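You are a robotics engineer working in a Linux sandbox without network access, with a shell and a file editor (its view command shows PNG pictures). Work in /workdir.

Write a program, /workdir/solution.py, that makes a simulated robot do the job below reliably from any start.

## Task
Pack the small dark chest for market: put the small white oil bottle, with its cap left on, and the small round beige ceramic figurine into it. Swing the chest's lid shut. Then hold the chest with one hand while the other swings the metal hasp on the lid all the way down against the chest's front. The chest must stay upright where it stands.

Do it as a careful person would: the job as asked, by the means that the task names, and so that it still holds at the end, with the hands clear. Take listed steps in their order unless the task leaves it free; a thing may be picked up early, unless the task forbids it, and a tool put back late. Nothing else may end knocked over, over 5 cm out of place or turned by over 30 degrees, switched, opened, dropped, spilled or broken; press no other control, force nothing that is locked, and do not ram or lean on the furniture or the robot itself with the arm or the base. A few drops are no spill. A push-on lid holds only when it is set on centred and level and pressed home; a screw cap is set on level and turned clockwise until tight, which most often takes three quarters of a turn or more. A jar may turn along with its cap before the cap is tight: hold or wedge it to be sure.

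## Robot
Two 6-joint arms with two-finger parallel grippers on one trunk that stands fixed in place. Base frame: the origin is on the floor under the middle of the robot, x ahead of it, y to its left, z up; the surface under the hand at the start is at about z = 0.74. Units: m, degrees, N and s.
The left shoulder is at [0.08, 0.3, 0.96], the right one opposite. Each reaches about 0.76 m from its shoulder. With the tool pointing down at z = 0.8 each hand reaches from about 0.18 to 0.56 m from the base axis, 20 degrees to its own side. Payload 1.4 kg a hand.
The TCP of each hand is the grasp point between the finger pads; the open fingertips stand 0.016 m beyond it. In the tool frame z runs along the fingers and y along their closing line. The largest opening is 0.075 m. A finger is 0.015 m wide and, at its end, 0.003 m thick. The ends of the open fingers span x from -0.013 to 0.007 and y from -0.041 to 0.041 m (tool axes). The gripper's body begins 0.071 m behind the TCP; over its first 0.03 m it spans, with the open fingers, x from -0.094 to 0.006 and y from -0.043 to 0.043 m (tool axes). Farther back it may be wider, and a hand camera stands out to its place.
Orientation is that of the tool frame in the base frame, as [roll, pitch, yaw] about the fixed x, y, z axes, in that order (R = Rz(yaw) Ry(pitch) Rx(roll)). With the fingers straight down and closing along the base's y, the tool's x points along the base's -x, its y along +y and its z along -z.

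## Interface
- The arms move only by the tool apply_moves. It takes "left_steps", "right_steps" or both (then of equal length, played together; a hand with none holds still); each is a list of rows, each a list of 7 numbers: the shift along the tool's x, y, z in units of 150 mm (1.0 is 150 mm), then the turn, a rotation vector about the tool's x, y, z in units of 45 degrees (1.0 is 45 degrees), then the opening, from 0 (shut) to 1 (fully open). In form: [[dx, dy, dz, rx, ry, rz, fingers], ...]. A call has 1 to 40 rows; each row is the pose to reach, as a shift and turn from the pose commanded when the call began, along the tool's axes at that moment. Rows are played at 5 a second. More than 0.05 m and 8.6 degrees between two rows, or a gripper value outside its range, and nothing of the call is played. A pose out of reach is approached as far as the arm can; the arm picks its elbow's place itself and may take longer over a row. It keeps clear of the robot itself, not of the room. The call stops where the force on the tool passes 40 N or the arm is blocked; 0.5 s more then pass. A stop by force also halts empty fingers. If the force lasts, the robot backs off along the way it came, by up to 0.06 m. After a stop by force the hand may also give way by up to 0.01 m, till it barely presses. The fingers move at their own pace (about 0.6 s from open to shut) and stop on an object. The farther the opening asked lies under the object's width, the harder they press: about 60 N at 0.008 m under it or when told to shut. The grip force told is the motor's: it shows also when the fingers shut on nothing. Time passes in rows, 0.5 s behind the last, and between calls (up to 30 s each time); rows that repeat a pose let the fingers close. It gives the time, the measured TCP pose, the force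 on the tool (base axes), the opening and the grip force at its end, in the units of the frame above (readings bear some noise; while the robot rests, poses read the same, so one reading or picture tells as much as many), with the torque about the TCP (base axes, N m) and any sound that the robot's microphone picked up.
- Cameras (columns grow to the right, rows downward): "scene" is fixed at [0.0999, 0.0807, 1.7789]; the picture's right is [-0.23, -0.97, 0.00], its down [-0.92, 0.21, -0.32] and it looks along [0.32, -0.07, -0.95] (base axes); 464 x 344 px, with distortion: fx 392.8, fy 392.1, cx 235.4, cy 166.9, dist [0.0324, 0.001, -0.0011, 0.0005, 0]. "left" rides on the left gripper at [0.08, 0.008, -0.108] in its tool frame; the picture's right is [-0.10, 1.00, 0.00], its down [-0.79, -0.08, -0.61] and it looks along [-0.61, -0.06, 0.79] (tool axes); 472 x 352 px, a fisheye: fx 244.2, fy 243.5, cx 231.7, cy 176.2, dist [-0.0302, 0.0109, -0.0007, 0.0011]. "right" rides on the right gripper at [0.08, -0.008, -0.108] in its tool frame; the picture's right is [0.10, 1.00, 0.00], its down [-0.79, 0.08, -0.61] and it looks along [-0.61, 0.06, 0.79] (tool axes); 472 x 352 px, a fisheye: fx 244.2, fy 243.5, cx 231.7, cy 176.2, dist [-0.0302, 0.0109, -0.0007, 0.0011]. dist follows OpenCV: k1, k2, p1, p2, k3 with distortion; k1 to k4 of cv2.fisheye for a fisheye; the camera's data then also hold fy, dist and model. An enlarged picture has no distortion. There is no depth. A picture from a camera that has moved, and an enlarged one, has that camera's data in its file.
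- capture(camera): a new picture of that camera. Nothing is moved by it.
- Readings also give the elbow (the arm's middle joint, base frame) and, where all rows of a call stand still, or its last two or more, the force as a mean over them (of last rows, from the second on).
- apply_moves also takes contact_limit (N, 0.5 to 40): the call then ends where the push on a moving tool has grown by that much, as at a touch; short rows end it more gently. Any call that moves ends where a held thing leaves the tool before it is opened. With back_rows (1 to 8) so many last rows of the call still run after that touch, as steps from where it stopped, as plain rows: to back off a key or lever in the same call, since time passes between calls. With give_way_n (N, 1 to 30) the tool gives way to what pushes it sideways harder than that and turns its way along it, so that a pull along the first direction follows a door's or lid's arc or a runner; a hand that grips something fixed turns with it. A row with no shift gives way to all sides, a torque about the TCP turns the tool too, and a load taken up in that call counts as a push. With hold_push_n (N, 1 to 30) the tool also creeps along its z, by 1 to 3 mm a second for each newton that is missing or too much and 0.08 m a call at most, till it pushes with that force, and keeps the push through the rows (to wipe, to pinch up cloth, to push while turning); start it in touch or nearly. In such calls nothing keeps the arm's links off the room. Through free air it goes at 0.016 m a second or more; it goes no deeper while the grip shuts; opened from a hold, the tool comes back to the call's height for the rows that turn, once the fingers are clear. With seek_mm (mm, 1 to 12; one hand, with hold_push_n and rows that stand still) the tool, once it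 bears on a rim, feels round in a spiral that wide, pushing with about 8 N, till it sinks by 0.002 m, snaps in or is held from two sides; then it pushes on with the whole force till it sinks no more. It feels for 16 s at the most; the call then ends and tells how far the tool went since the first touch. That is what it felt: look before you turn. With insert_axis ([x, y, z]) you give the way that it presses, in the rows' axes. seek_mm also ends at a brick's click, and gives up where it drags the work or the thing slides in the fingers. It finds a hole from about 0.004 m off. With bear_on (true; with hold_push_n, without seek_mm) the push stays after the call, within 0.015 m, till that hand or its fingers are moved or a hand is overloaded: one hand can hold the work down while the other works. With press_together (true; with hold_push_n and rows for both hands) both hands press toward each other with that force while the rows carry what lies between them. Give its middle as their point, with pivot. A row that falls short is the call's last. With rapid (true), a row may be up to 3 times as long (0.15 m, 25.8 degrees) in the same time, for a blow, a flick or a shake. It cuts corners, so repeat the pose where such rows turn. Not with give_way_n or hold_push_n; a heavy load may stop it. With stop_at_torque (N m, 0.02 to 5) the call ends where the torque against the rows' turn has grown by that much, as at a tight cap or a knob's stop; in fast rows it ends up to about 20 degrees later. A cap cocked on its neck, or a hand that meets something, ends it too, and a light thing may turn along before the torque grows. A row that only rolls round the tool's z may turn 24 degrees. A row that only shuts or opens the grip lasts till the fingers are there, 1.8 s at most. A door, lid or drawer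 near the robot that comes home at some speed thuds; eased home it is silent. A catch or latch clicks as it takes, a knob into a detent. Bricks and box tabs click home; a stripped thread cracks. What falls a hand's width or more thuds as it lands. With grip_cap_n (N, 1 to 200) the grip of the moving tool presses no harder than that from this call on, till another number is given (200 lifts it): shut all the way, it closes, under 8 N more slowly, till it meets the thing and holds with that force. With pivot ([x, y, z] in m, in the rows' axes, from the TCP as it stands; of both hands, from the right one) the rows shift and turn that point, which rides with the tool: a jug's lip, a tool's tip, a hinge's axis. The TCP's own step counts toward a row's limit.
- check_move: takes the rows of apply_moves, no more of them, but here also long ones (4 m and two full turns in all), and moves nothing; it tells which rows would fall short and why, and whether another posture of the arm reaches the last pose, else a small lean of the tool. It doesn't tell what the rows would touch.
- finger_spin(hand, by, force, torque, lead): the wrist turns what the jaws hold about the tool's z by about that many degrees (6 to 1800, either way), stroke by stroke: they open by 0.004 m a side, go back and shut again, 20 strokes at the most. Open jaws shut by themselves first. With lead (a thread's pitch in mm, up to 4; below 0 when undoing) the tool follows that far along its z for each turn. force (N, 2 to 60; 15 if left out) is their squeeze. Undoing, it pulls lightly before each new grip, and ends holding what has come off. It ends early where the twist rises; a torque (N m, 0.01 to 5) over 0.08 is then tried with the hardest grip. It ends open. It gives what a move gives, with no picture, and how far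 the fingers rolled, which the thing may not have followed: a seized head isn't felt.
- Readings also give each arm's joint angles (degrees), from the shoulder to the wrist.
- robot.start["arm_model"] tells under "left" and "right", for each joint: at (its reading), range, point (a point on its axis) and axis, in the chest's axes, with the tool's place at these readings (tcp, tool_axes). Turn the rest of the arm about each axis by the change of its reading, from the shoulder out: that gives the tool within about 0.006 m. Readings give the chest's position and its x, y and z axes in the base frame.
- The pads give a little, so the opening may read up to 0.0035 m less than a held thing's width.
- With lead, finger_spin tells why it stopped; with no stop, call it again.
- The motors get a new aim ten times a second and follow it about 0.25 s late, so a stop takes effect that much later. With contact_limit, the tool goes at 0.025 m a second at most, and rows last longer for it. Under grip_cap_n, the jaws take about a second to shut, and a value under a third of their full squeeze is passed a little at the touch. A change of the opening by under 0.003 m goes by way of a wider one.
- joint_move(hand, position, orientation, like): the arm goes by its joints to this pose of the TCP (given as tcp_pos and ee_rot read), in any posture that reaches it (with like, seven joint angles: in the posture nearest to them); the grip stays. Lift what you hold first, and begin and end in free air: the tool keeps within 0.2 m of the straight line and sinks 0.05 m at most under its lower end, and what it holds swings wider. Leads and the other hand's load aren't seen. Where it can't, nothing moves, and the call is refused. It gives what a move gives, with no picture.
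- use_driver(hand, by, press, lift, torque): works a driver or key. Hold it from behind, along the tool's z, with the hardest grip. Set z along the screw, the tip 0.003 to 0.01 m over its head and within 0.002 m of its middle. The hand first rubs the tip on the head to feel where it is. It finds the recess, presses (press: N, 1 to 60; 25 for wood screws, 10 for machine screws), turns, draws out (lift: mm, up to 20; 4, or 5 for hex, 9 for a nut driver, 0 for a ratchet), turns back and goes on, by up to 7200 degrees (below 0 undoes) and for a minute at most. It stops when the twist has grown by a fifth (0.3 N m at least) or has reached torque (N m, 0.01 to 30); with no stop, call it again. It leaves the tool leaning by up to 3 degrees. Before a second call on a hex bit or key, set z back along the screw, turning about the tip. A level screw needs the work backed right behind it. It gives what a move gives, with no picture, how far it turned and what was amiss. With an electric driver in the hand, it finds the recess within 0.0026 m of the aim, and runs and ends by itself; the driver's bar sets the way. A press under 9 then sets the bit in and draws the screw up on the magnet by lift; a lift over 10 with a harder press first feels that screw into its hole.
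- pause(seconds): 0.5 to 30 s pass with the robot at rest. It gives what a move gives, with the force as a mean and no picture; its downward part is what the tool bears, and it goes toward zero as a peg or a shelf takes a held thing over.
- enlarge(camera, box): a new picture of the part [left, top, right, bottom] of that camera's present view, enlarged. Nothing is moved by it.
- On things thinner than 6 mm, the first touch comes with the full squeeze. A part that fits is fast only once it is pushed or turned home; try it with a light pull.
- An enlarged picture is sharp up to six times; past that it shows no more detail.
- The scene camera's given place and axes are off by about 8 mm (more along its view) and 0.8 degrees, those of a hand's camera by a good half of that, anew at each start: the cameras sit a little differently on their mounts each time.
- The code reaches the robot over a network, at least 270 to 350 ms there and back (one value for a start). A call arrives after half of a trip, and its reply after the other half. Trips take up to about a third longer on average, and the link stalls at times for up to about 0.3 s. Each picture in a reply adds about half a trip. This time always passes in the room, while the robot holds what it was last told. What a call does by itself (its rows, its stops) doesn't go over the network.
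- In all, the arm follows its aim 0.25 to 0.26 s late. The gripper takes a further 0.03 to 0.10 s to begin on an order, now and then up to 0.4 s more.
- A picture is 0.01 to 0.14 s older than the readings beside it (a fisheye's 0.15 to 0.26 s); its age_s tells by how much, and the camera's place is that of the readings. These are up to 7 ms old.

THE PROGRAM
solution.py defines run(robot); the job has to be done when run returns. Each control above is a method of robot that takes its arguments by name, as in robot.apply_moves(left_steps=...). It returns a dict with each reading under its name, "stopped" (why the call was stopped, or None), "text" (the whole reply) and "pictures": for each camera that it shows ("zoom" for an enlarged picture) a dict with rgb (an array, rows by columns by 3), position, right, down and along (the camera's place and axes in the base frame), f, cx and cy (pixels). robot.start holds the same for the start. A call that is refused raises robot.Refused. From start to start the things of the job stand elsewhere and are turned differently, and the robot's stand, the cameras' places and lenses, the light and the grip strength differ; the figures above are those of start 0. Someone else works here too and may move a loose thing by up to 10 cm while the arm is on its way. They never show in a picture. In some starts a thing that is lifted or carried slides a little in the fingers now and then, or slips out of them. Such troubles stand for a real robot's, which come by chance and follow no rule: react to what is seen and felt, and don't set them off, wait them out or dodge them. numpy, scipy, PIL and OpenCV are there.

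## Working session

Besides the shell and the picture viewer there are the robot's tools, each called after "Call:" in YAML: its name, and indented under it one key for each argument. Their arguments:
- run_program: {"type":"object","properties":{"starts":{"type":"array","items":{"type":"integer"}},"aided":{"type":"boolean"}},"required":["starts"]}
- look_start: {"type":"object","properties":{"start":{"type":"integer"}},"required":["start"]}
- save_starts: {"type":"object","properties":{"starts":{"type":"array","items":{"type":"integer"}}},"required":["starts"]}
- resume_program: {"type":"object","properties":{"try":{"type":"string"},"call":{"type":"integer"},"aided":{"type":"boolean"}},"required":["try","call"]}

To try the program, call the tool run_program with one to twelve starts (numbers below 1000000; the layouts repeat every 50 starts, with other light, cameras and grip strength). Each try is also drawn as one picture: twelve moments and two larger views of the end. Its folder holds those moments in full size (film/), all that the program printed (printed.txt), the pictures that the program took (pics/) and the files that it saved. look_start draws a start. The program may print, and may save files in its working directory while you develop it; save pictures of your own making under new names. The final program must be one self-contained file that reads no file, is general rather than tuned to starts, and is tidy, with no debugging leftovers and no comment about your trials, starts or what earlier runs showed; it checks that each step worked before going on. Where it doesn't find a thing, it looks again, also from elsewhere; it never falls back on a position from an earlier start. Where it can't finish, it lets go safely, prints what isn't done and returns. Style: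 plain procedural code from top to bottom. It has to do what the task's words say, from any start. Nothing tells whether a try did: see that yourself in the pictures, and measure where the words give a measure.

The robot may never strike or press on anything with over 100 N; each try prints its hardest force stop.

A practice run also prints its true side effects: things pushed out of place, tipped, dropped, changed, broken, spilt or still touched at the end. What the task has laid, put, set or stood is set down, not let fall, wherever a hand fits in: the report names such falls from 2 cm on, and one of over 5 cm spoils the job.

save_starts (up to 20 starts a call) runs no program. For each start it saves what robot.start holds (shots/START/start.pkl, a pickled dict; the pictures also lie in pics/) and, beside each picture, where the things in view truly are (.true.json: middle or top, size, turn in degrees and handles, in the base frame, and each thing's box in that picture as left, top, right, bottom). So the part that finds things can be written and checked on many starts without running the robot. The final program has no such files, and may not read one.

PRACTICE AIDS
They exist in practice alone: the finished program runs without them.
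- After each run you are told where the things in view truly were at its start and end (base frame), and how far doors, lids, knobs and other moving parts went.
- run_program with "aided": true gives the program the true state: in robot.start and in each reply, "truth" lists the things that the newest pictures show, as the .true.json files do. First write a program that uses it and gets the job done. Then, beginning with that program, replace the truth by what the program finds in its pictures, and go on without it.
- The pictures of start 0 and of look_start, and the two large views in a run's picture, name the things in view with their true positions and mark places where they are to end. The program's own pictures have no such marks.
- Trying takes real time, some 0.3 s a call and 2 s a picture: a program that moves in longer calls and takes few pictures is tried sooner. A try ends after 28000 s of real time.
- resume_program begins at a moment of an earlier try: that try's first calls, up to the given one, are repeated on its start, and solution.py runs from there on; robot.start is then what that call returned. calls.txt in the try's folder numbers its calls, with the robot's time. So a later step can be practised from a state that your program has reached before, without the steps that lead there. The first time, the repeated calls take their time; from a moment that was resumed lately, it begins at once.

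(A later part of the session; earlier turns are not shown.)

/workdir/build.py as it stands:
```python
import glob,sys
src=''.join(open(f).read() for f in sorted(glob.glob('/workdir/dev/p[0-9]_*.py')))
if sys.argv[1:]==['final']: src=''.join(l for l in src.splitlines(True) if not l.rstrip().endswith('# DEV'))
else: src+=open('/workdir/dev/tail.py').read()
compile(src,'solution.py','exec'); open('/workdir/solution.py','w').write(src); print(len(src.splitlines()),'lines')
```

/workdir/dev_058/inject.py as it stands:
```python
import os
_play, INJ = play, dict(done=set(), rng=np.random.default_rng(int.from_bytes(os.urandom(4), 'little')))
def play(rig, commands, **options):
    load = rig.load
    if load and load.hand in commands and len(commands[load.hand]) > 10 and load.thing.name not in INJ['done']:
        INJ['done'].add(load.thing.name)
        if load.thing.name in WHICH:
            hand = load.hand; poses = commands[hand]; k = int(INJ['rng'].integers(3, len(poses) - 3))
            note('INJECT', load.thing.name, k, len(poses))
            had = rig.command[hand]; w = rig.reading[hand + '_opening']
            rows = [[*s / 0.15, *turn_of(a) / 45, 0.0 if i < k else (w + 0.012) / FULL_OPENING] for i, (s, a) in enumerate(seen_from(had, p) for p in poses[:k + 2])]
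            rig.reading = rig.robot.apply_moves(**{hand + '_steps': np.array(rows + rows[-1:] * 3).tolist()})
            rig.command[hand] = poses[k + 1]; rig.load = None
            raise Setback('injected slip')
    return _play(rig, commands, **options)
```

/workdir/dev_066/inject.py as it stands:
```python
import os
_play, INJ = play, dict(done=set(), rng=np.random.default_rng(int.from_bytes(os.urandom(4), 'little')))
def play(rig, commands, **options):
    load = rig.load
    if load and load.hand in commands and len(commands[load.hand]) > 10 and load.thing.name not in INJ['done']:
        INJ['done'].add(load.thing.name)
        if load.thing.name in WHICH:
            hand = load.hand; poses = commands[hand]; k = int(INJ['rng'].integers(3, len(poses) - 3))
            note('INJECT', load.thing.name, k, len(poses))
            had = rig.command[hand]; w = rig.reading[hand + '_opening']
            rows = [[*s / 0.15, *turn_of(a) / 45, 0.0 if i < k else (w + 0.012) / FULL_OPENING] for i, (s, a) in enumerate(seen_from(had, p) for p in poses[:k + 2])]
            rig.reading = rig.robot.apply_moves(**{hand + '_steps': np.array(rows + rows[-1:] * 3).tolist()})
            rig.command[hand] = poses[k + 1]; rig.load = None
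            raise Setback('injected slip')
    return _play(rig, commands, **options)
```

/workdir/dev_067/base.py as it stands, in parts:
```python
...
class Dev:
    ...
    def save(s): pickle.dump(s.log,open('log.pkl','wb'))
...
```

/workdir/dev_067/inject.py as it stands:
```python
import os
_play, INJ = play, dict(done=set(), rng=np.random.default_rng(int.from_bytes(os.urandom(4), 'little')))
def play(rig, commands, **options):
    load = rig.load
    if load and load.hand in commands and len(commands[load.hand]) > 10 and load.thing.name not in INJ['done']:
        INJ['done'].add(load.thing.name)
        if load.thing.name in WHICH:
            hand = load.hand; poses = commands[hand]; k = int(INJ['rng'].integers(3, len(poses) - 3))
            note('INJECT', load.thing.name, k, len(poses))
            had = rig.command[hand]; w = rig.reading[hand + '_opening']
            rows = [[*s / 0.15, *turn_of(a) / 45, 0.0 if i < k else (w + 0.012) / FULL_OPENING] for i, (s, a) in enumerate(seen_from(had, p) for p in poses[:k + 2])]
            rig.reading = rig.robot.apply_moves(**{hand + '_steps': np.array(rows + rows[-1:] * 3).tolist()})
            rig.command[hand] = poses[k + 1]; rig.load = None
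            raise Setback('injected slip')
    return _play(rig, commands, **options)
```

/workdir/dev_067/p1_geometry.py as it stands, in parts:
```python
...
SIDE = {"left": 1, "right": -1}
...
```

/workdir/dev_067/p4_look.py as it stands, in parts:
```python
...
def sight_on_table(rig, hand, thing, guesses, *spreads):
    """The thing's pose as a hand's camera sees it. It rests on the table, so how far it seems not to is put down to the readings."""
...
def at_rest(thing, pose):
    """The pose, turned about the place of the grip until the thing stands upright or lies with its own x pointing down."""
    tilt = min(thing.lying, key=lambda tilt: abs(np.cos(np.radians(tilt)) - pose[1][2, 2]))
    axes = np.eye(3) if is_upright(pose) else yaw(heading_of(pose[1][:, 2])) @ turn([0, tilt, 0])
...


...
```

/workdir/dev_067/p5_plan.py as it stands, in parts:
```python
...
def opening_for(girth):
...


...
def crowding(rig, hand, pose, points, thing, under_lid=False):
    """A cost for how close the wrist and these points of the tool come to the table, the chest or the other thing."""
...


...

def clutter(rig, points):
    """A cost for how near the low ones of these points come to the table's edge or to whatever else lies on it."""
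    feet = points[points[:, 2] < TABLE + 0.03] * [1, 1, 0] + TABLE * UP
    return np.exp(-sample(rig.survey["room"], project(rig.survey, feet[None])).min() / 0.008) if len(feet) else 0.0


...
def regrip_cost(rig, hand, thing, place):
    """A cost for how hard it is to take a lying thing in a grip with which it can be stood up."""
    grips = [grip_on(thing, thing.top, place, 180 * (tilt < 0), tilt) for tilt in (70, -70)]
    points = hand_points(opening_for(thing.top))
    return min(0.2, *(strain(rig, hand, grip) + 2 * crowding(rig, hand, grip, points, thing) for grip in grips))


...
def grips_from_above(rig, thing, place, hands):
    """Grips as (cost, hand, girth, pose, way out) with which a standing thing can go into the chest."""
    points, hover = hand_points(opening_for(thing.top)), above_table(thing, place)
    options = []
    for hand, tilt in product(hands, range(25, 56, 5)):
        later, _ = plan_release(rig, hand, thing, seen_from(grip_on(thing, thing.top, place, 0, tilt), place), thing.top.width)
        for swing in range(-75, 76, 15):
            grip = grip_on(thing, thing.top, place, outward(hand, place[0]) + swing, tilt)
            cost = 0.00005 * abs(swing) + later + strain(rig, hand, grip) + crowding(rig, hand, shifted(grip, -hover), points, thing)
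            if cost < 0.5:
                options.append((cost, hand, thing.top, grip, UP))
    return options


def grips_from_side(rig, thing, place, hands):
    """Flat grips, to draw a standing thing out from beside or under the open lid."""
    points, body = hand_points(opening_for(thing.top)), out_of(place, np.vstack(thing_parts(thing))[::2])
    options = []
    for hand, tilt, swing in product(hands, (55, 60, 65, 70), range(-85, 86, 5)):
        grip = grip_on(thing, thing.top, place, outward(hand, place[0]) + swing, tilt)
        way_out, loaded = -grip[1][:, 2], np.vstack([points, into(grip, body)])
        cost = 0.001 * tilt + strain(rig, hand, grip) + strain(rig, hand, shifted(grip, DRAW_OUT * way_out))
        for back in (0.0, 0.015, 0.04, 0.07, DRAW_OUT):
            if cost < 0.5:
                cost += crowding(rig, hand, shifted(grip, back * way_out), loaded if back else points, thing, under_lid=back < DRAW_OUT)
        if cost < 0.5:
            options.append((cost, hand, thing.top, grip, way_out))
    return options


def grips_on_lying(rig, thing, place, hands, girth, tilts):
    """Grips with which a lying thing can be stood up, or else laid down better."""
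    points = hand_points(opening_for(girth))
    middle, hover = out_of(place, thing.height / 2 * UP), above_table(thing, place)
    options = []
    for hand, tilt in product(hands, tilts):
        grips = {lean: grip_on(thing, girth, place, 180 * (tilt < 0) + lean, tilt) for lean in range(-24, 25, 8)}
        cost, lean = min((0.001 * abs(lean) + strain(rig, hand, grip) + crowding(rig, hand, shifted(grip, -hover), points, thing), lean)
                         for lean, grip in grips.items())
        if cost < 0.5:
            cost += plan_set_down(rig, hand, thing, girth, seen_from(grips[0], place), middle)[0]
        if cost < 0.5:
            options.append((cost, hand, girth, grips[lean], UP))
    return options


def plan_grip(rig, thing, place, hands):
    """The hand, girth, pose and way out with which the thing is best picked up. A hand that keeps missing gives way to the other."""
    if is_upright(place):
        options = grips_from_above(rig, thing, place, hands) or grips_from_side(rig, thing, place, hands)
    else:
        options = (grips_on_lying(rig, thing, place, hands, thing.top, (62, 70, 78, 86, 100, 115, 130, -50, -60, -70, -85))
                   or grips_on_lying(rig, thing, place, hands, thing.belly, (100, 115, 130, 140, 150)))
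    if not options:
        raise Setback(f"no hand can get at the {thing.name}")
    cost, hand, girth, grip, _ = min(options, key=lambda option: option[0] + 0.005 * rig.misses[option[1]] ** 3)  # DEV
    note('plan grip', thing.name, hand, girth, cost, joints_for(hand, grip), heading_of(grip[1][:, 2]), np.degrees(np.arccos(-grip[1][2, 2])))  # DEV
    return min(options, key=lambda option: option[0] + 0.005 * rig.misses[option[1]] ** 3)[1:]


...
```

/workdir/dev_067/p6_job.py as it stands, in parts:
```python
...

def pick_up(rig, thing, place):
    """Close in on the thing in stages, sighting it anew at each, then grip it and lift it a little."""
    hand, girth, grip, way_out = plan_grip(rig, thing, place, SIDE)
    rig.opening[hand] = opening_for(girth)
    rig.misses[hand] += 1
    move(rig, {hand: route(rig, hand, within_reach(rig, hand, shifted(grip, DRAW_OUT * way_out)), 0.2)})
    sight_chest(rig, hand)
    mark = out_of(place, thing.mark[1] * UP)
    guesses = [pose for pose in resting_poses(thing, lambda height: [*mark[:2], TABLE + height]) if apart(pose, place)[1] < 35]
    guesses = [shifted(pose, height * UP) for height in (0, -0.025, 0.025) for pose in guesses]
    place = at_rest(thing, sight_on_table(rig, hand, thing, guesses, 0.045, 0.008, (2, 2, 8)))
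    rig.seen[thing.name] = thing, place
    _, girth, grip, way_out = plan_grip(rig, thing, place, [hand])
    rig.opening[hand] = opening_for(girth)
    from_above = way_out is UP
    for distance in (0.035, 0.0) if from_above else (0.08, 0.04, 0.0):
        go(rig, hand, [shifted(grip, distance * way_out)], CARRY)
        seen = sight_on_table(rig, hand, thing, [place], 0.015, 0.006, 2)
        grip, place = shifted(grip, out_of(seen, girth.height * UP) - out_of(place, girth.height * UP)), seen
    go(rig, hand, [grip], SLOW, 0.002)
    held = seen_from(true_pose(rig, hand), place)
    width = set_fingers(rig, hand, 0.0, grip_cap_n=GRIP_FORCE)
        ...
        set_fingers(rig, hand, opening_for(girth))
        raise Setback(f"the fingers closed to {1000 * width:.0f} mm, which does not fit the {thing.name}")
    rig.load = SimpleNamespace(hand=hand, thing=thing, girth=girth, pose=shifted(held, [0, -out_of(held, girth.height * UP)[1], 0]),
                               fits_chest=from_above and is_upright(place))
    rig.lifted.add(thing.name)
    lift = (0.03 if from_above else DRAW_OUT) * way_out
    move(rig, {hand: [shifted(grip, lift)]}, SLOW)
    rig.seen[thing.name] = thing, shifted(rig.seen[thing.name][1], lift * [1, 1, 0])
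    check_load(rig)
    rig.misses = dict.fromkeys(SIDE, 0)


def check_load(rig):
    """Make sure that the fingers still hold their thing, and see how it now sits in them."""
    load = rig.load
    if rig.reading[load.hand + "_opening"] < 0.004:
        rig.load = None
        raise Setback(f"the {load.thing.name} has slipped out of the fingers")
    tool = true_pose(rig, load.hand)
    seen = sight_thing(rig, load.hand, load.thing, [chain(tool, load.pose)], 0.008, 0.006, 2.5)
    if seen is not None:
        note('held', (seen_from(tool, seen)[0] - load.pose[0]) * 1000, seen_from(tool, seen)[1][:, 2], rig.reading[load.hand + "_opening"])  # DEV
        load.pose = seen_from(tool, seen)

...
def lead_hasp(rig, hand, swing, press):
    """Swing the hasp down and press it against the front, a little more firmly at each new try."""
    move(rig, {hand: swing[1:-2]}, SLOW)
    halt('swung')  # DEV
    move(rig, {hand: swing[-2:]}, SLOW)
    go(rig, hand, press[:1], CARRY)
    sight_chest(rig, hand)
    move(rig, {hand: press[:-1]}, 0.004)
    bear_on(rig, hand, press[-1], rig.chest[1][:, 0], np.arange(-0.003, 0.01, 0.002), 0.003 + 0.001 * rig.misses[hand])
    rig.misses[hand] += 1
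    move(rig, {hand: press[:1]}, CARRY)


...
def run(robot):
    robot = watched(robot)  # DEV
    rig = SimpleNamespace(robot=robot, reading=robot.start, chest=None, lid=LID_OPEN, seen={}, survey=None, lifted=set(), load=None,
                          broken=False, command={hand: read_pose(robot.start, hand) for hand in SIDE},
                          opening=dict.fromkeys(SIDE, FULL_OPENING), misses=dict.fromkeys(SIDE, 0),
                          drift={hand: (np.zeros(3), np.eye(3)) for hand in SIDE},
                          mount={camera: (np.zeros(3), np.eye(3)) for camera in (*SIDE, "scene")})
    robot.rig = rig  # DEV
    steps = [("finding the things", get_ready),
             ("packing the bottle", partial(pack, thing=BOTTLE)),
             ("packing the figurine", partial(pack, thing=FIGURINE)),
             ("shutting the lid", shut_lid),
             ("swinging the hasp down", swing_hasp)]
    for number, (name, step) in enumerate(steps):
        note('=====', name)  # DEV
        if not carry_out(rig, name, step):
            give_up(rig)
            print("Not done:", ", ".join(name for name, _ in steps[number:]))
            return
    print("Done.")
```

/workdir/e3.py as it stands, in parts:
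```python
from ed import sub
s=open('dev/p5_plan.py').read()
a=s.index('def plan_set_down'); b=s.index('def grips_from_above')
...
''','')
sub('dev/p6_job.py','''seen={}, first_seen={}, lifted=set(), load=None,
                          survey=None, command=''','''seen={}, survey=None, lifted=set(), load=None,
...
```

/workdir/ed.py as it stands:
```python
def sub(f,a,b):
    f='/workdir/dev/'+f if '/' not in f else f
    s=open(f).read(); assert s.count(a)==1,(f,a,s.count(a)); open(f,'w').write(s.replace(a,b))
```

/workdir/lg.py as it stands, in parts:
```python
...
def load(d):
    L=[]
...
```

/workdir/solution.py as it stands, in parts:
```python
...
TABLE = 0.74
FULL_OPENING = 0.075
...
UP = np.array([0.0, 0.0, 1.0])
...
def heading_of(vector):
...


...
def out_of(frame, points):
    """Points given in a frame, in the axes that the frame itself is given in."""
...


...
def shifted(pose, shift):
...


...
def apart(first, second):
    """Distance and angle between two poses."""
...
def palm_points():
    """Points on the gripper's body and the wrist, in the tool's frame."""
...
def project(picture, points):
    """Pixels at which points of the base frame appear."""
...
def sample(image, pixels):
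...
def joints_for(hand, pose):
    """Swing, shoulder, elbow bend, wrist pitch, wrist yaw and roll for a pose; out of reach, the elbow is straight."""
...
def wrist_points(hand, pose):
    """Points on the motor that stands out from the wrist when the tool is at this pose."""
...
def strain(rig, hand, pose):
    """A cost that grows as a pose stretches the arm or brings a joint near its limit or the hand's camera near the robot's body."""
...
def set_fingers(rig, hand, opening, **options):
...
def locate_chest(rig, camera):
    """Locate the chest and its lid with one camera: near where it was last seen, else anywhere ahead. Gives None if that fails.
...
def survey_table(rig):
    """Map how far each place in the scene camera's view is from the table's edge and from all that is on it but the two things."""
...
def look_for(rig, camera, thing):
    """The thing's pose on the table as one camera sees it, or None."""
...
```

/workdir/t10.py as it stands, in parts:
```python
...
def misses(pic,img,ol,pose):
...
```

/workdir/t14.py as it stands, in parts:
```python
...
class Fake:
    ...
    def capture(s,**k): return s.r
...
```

```bash
cd /workdir && python3 - <<'EOF'
from ed import sub
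sub('p5_plan.py','''def clutter(rig, points):
    """A cost for how near the low ones of these points come to the table's edge or to whatever else lies on it."""
    feet = points[points[:, 2] < TABLE + 0.03] * [1, 1, 0] + TABLE * UP
    return np.exp(-sample(rig.survey["room"], project(rig.survey, feet[None])).min() / 0.008) if len(feet) else 0.0
''','''def clutter(rig, points, below=0.03):
    """A cost for how near the low ones of these points come to the table's edge or to whatever else lies on it."""
    feet = points[points[:, 2] < TABLE + below] * [1, 1, 0] + TABLE * UP
    return np.exp(-sample(rig.survey["room"], project(rig.survey, feet[None])).min() / 0.008) if len(feet) else 0.0


def awkwardness(rig, hand, grip):
    """A cost for a grip that strains the arm, brings the wrist low over things of unknown height or is like one that has failed."""
    wrist = np.vstack([out_of(grip, palm_points()), wrist_points(hand, grip)])
    failures = sum(max(np.divide(apart(grip, failed), (0.03, 20))) < 1 for failed in rig.misses[hand])
    return strain(rig, hand, grip) + 0.2 * clutter(rig, wrist, 0.08) + 0.25 * failures
''')
sub('p5_plan.py','''later + strain(rig, hand, grip) + crowding''','''later + awkwardness(rig, hand, grip) + crowding''')
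sub('p5_plan.py','''0.001 * tilt + strain(rig, hand, grip) +''','''0.001 * tilt + awkwardness(rig, hand, grip) +''')
sub('p5_plan.py','''        cost, lean = min((0.001 * abs(lean) + strain(rig, hand, grip) + crowding(rig, hand, shifted(grip, -hover), points, thing), lean)
                         for lean, grip in grips.items())
''','''        cost, lean = min((abs(lean) / 1000 + awkwardness(rig, hand, grip) + crowding(rig, hand, shifted(grip, -hover), points, thing), lean)
                         for lean, grip in grips.items())
''')
s=open('dev/p5_plan.py').read().replace('0.005 * rig.misses[option[1]] ** 3','0.005 * len(rig.misses[option[1]]) ** 3'); open('dev/p5_plan.py','w').write(s)
EOF
python3 build.py
cat > t78.py <<'EOF'
import solution as N, numpy as np, json, time
from PIL import Image
from types import SimpleNamespace
def pic(f):
    d={k:(np.array(v) if isinstance(v,list) else v) for k,v in json.load(open(f+'.json')).items()}; d['rgb']=np.array(Image.open(f+'.png').convert('RGB')); return d
P=pic('runs/068_start665/pics/088_scene'); I=(np.zeros(3),np.eye(3))
rig=SimpleNamespace(robot=SimpleNamespace(capture=lambda camera:{'pictures':{'scene':P}},start={'pictures':{'scene':P}}),reading={},chest=(np.array([.422,.159,.74]),np.eye(3)),lid=100,seen={},mount={'scene':I},drift={h:I for h in N.SIDE},misses={h:[] for h in N.SIDE},load=None)
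N.show=lambda *a:None
rig.robot.enlarge=lambda camera,box:{'pictures':{'zoom':pic('runs/068_start665/pics/085_zoom')}}
N.locate_chest(rig,'scene')
rig.robot.enlarge=lambda camera,box:{'pictures':{'zoom':pic('runs/068_start665/pics/087_zoom')}}
T=N.FIGURINE; place=N.look_for(rig,'scene',T); rig.seen['figurine']=T,place; print(place[0],N.heading_of(place[1][:,2])); N.survey_table(rig)
Image.fromarray(np.hstack([P['rgb'],np.dstack([np.clip(rig.survey['room']*8000,0,255)]*3).astype('uint8')])).save('/tmp/a.png')
t=time.time()
for g,tl in ((T.top,(62, 70, 78, 86, 100, 115, 130, -50, -60, -70, -85)),(T.belly,(100, 115, 130, 140, 150))):
  for x in tl:
    for c,h,_,grip,_ in N.grips_on_lying(rig,T,place,N.SIDE,g,[x]):
        w=np.vstack([N.out_of(grip,N.palm_points()),N.wrist_points(h,grip)])
        print(g.width,x,h,round(c,3),'strain %.3f clut %.2f low %.3f'%(N.strain(rig,h,grip),N.clutter(rig,w,.08),w[:,2].min()-.74),N.joints_for(h,grip).round())
print(time.time()-t)
EOF
python3 t78.py
```

```text
1588 lines
[0.3522882  0.46065711 0.76995435] 104.85595736136071
0.027 62 left 0.231 strain 0.005 clut 1.00 low 0.018 [ 56.  64.  61.  83. -29. -42.]
0.027 70 left 0.239 strain 0.001 clut 1.00 low 0.034 [ 54.  57.  70.  74. -24. -46.]
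0.027 78 left 0.243 strain 0.000 clut 1.00 low 0.050 [ 52.  51.  77.  67. -19. -50.]
0.027 86 left 0.253 strain 0.000 clut 1.00 low 0.066 [ 49.  46.  83.  60. -13. -54.]
0.027 100 left 0.166 strain 0.000 clut 0.00 low 0.091 [ 44.  38.  93.  50.  -2. -60.]
0.027 115 left 0.172 strain 0.000 clut 0.00 low 0.090 [ 38.  33. 101.  41.  12. -66.]
0.027 130 left 0.173 strain 0.000 clut 0.00 low 0.081 [ 31.  31. 107.  34.  27. -72.]
0.027 -85 left 0.127 strain 0.074 clut 0.00 low 0.088 [ 39.  36.  95.  56. -15. 116.]
0.055 100 left 0.174 strain 0.000 clut 0.00 low 0.099 [ 39.  34.  98.  49.  -2. -66.]
0.055 115 left 0.178 strain 0.000 clut 0.00 low 0.098 [ 32.  30. 104.  43.  12. -73.]
0.055 130 left 0.178 strain 0.000 clut 0.00 low 0.089 [ 24.  29. 107.  39.  28. -80.]
0.055 140 left 0.175 strain 0.000 clut 0.00 low 0.081 [ 19.  30. 108.  38.  38. -85.]
0.055 150 left 0.194 strain 0.001 clut 0.01 low 0.071 [ 14.  33. 107.  40.  48. -91.]
1.524524450302124
```

View /tmp/a.png

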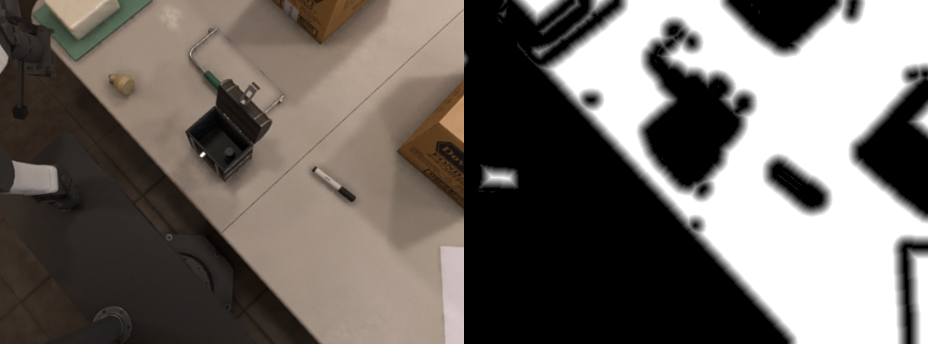

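```bash
cd /workdir && python3 - <<'EOF'
from ed import sub
sub('p5_plan.py','''0.2 * clutter(rig, wrist, 0.08) + 0.25 * failures''','''0.2 * (clutter(rig, wrist, 0.08) + failures)''')
sub('p5_plan.py','''*(strain(rig, hand, grip) + 2 * crowding''','''*(awkwardness(rig, hand, grip) + 2 * crowding''')
sub('p6_job.py','''def pick_up(rig, thing, place):
    """Close in on the thing in stages, sighting it anew at each, then grip it and lift it a little."""
    hand, girth, grip, way_out = plan_grip(rig, thing, place, SIDE)
    rig.opening[hand] = opening_for(girth)
    rig.misses[hand] += 1
''','''def approach(rig, thing, place, hand, girth, grip, way_out):
    """Bring the hand near the thing, and give the thing's pose as the hand's camera sees it from there."""
    rig.opening[hand] = opening_for(girth)
''')
sub('p6_job.py','''    place = at_rest(thing, sight_on_table(rig, hand, thing, guesses, 0.045, 0.008, (2, 2, 8)))
    rig.seen[thing.name] = thing, place
    _, girth, grip, way_out = plan_grip(rig, thing, place, [hand])
''','''    return at_rest(thing, sight_on_table(rig, hand, thing, guesses, 0.045, 0.008, (2, 2, 8)))


def take(rig, thing, place, hand, girth, grip, way_out):
    """Close in on the thing in stages, sighting it anew at each, then grip it and lift it a little."""
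    rig.seen[thing.name] = thing, place
''')
sub('p6_job.py','''    check_load(rig)
    rig.misses = dict.fromkeys(SIDE, 0)
''','''    check_load(rig)


def pick_up(rig, thing, place):
    """Choose a grip, choose it again on a closer look, and take the thing. A grip that fails is kept in mind until one works."""
    hand, girth, grip, way_out = plan_grip(rig, thing, place, SIDE)
    try:
        place = approach(rig, thing, place, hand, girth, grip, way_out)
        _, girth, grip, way_out = plan_grip(rig, thing, place, [hand])
        take(rig, thing, place, hand, girth, grip, way_out)
    except (Setback, rig.robot.Refused):
        rig.misses[hand].append(grip)
        raise
    rig.misses = {hand: [] for hand in SIDE}
''')
sub('p6_job.py','''0.001 * rig.misses[hand])
    rig.misses[hand] += 1''','''0.001 * rig.presses)
    rig.presses += 1''')
sub('p6_job.py','''misses=dict.fromkeys(SIDE, 0),''','''misses={hand: [] for hand in SIDE}, presses=0,''')
EOF
python3 build.py; sed -i 's/^    N.survey_table(rig)/    rig.misses={h:[] for h in N.SIDE}; N.survey_table(rig)/' t71.py t75.py; cp /tmp/t71_solution.pkl /tmp/t71_old.pkl; time OMP_NUM_THREADS=1 python3 t71.py solution 130
```

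```text
1601 lines
93 stand ok
29 lay stand ok
7 bellylay stand ok
1 NOGRIP
time 4.15904760303846 9.422329840000003
real	4m40.132s
user	9m6.594s
sys	0m1.935s
```

```bash
cd /workdir && python3 -c "
import pickle;from collections import Counter
print(Counter(r[4] for r in pickle.load(open('/tmp/t71_old.pkl','rb'))))"
cat > mkres3.py <<'EOF'
import os
os.system('python3 build.py')
open('solution.py','a').write('''
_get_ready = get_ready
def get_ready(rig):
    for hand in SIDE: set_fingers(rig, hand, FULL_OPENING)
    rig.robot.start = dict(rig.reading, pictures={c: rig.robot.capture(camera=c)["pictures"][c] for c in ("scene", *SIDE)})
    rig.lifted = {"bottle", "figurine"}
    _get_ready(rig)
''')
EOF
python3 mkres3.py
```

```text
Counter({'stand ok': 101, 'lay stand ok': 21, 'bellylay stand ok': 7, 'NOGRIP': 1})
1601 lines
```

Call:
resume_program:
  try: "068_start665"
  call: 69
  aided: true

```text
start 665: the program ran to its end; ended at 492 s after 182 calls; force stops 0; side effects: none; picture: runs/069_start665/film.png
truly, at the start (base frame, m): cream hen figurine middle [0.377, 0.411, 0.777], turned -121.0 degrees; small dark chest middle [0.416, 0.159, 0.807], turned -90.0 degrees; small oil bottle middle [0.382, -0.011, 0.781], turned -90.0 degrees; chest lid middle [0.5, 0.159, 0.922], turned to 100.0 degrees (shut 0.0, open 100.0); chest hasp middle [0.522, 0.159, 1.0], turned to 120.0 degrees (shut 0.0, open 120.0); wire bow middle [0.598, 0.3, 0.75], turned -90.0 degrees; marker pen middle [0.58, -0.111, 0.749], turned -82.0 degrees; lid middle [0.382, -0.011, 0.818], turned -90.0 degrees; top wax paper sheet middle [0.664, -0.593, 0.741]; middle wax paper sheet middle [0.663, -0.595, 0.741]; bottom wax paper sheet middle [0.662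, -0.597, 0.74]; second fondant slice middle [0.4, 0.735, 0.784], turned -90.0 degrees
truly, at the end (base frame, m): small dark chest middle [0.414, 0.159, 0.807], turned -90.0 degrees; chest lid middle [0.42, 0.159, 0.896], turned to -0.0 degrees (shut 0.0, open 100.0); chest hasp middle [0.364, 0.159, 0.854], turned to -0.0 degrees (shut 0.0, open 120.0); front end fondant slice middle [0.36, 0.735, 0.784], turned -90.0 degrees; second fondant slice middle [0.4, 0.735, 0.784], turned -90.0 degrees; third fondant slice middle [0.44, 0.735, 0.784], turned -90.0 degrees; kitchen scale middle [0.39, -0.735, 0.749], turned -90.0 degrees; green plastic board middle [0.44, 0.735, 0.746], turned -90.0 degrees; rear end fondant slice middle [0.48, 0.735, 0.784], turned -90.0 degrees; wire bow middle [0.598, 0.3, 0.75], turned -90.0 degrees
truly, parts that move: chest lid turns from 0 (shut) to 100 (open) degrees: 100 at the start, -0 to 100 on the way, -0 at the end; chest hasp turns from 0 (shut) to 120 (open) degrees: 120 at the start, -0 to 120 on the way, -0 at the end; kitchen scale tare button slides from 0 (shut) to 2 (open) mm: -0 at the start, -0 to -0 on the way, -0 at the end; taped carton front flap turns from 0 (shut) to 150 (open) degrees: -0 at the start, -0 to -0 on the way, -0 at the end; taped carton right flap turns from 0 (shut) to 150 (open) degrees: -0 at the start, -0 to -0 on the way, -0 at the end; taped carton left flap turns from 0 (shut) to 150 (open) degrees: -0 at the start, -0 to -0 on the way, -0 at the end
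Done.
```

```bash
cd /workdir && cat nt.sh; grep -E "plan grip|set down|bear|letgo|gripped|TRUTH.*fig|!!!!!|SOUND|STOP" runs/069_start665/notes.txt | cut -c1-150 | head -44; cat mkinj.py
```

```text
for r in "$@"; do echo "== $r"; sed -n '/===== packing the bot/,/===== shut/p' $r/notes.txt | awk '/TRUTH/{t=$0} /bear/{b=$0} /plan grip/{if(c++%2==0){print t; print $1,$5,$6,$7,$9,$(NF-1),$NF}} /set down/{print $1,$3,$5,$6,$7,$9,$10,$11} /letgo/{if(b)print b; b=""} /STOP|SOUND|!!!/{c=0; if($0!~/injected/)print} END{print t}' | sed 's/  */ /g; s/namespace(height=//; s/ t[0-9]* / /' | grep . | cut -c1-130; done
0 t129       TRUTH chest [422.0 159.0 740.0] yaw 0.0 tilt 0 bottle [2.0 -32.0 48.0] tilt 0 fig [-74.0 338.0 22.0] tilt 103 lid 100.0 hasp 120.0
30 t156 plan grip figurine left namespace(height=0.058, width=0.027) 0.127 [39.4 36.1 95.1 56.0 -15.4 115.6] -75.2 17
33 t179 plan grip figurine left namespace(height=0.058, width=0.027) 0.176 [41.1 36.3 96.1 46.3 2.7 -63.1] 104 3
35 t194       TRUTH fig [-77.0 338.0 22.0] tilt 103
41 t202       TRUTH fig [-78.0 337.0 22.0] tilt 103
41 t202 gripped 0.0252 [54.4 1.6 -6.6] [-0.980 -0.026 0.196]
42 t204       TRUTH fig [-78.0 338.0 52.0] tilt 102
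43 t204 set down 0.171 [434.6 326.4 770.0] [-0.390 0.897 -0.208] [20.7 35.4 98.9 45.6 -2.4 -93.8]
44 t209       TRUTH fig [-6.0 206.0 52.0] tilt 106
47 t212       TRUTH fig [-6.0 205.0 38.0] tilt 107
48 t214       TRUTH fig [-6.0 202.0 22.0] tilt 103
49 t215       TRUTH fig [-5.0 202.0 21.0] tilt 106
49 t215 bear left 3 [-1.1 -2.8 3.9] [-3.8 -0.4 5.3]
50 t217       TRUTH fig [-5.0 203.0 21.0] tilt 108
50 t217 bear left 6 [-1.5 -2.0 4.9] [-3.1 -0.4 8.2]
51 t218 letgo figurine
52 t220       TRUTH fig [-5.0 201.0 22.0] tilt 103
59 t228 plan grip figurine left namespace(height=0.058, width=0.027) 0.0227 [35.7 46.8 97.3 43.9 -39.3 -77.4] -63.9 40
62 t237 plan grip figurine left namespace(height=0.058, width=0.027) 0.0235 [36.5 46.6 96.7 45.5 -39.2 -76.2] -64.2 40
74 t258       TRUTH fig [1.0 200.0 22.0] tilt 103
74 t258 gripped 0.0248 [43.7 5.5 42.6] [-0.850 -0.006 -0.527]
75 t260       TRUTH fig [-14.0 186.0 38.0] tilt 103
76 t260 set down 0.0152 [456.9 367.1 744.5] [0.083 -0.190 0.978] [0.6 22.6 134.7 -34.0 19.5 -12.4]
77 t269       TRUTH fig [26.0 208.0 59.0] tilt 14
78 t270       TRUTH fig [28.0 209.0 52.0] tilt 16
81 t274       TRUTH fig [37.0 202.0 60.0] tilt 16
83 t276       TRUTH fig [40.0 202.0 63.0] tilt 16
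84 t279       TRUTH fig [38.0 202.0 42.0] tilt 16
85 t280       TRUTH fig [43.0 201.0 42.0] tilt 16
85 t280 bear left 3 [0.820 -0.465 -0.028] [-1.100 0.600 -0.800]
86 t281       TRUTH fig [45.0 202.0 42.0] tilt 16
86 t281 bear left 6 [2.4 -0.7 2.5] [-0.5 1.0 3.2]
87 t282       TRUTH fig [46.0 202.0 42.0] tilt 16
87 t282 bear left 9 [3.2 0.6 4.9] [-0.2 -0.6 4.6]
88 t284       TRUTH fig [45.0 202.0 42.0] tilt 16
88 t284 letgo figurine
89 t286       TRUTH fig [45.0 211.0 37.0] tilt 0
96 t294 plan grip figurine left namespace(height=0.058, width=0.027) 0.0172 [10.0 25.9 105.4 18.7 -0.0 0.0] 10 30
99 t305 plan grip figurine left namespace(height=0.058, width=0.027) 0.0172 [10.3 26.0 105.2 18.8 0.0 -0.0] 10.3 30
106 t320       TRUTH fig [45.0 211.0 38.0] tilt 0
106 t320 gripped 0.0251 [28.0 0.3 54.6] [-0.525 -0.008 -0.851]
107 t322       TRUTH fig [39.0 209.0 60.0] tilt 1
109 t330       TRUTH fig [0.0 18.0 210.0] tilt 1
111 t332       TRUTH fig [-1.0 16.0 196.0] tilt 1
import os,sys
os.system('python3 build.py')
s=open('dev/inject.py').read().replace('integers(3, len(poses) - 3)','integers(3, 9)')
s+='''
WHICH = ['figurine'] + ['bottle'] * bool(INJ['rng'].random() < %s)
FORCE = {n for n in WHICH if INJ['rng'].random() < %s}
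_gol = grips_on_lying
def grips_on_lying(rig, thing, place, hands, girth, tilts):
    return [] if thing.name in FORCE and girth is thing.top else _gol(rig, thing, place, hands, girth, tilts)
_pick = pick_up
def pick_up(rig, thing, place):
    try: _pick(rig, thing, place)
    finally:
        if not is_upright(place): FORCE.discard(thing.name)
'''%tuple(sys.argv[1:3])
open('solution.py','a').write(s)
```

```bash
cd /workdir && cp -r dev dev_069 && python3 mkinj.py 0.3 0
```

```text
1601 lines
```

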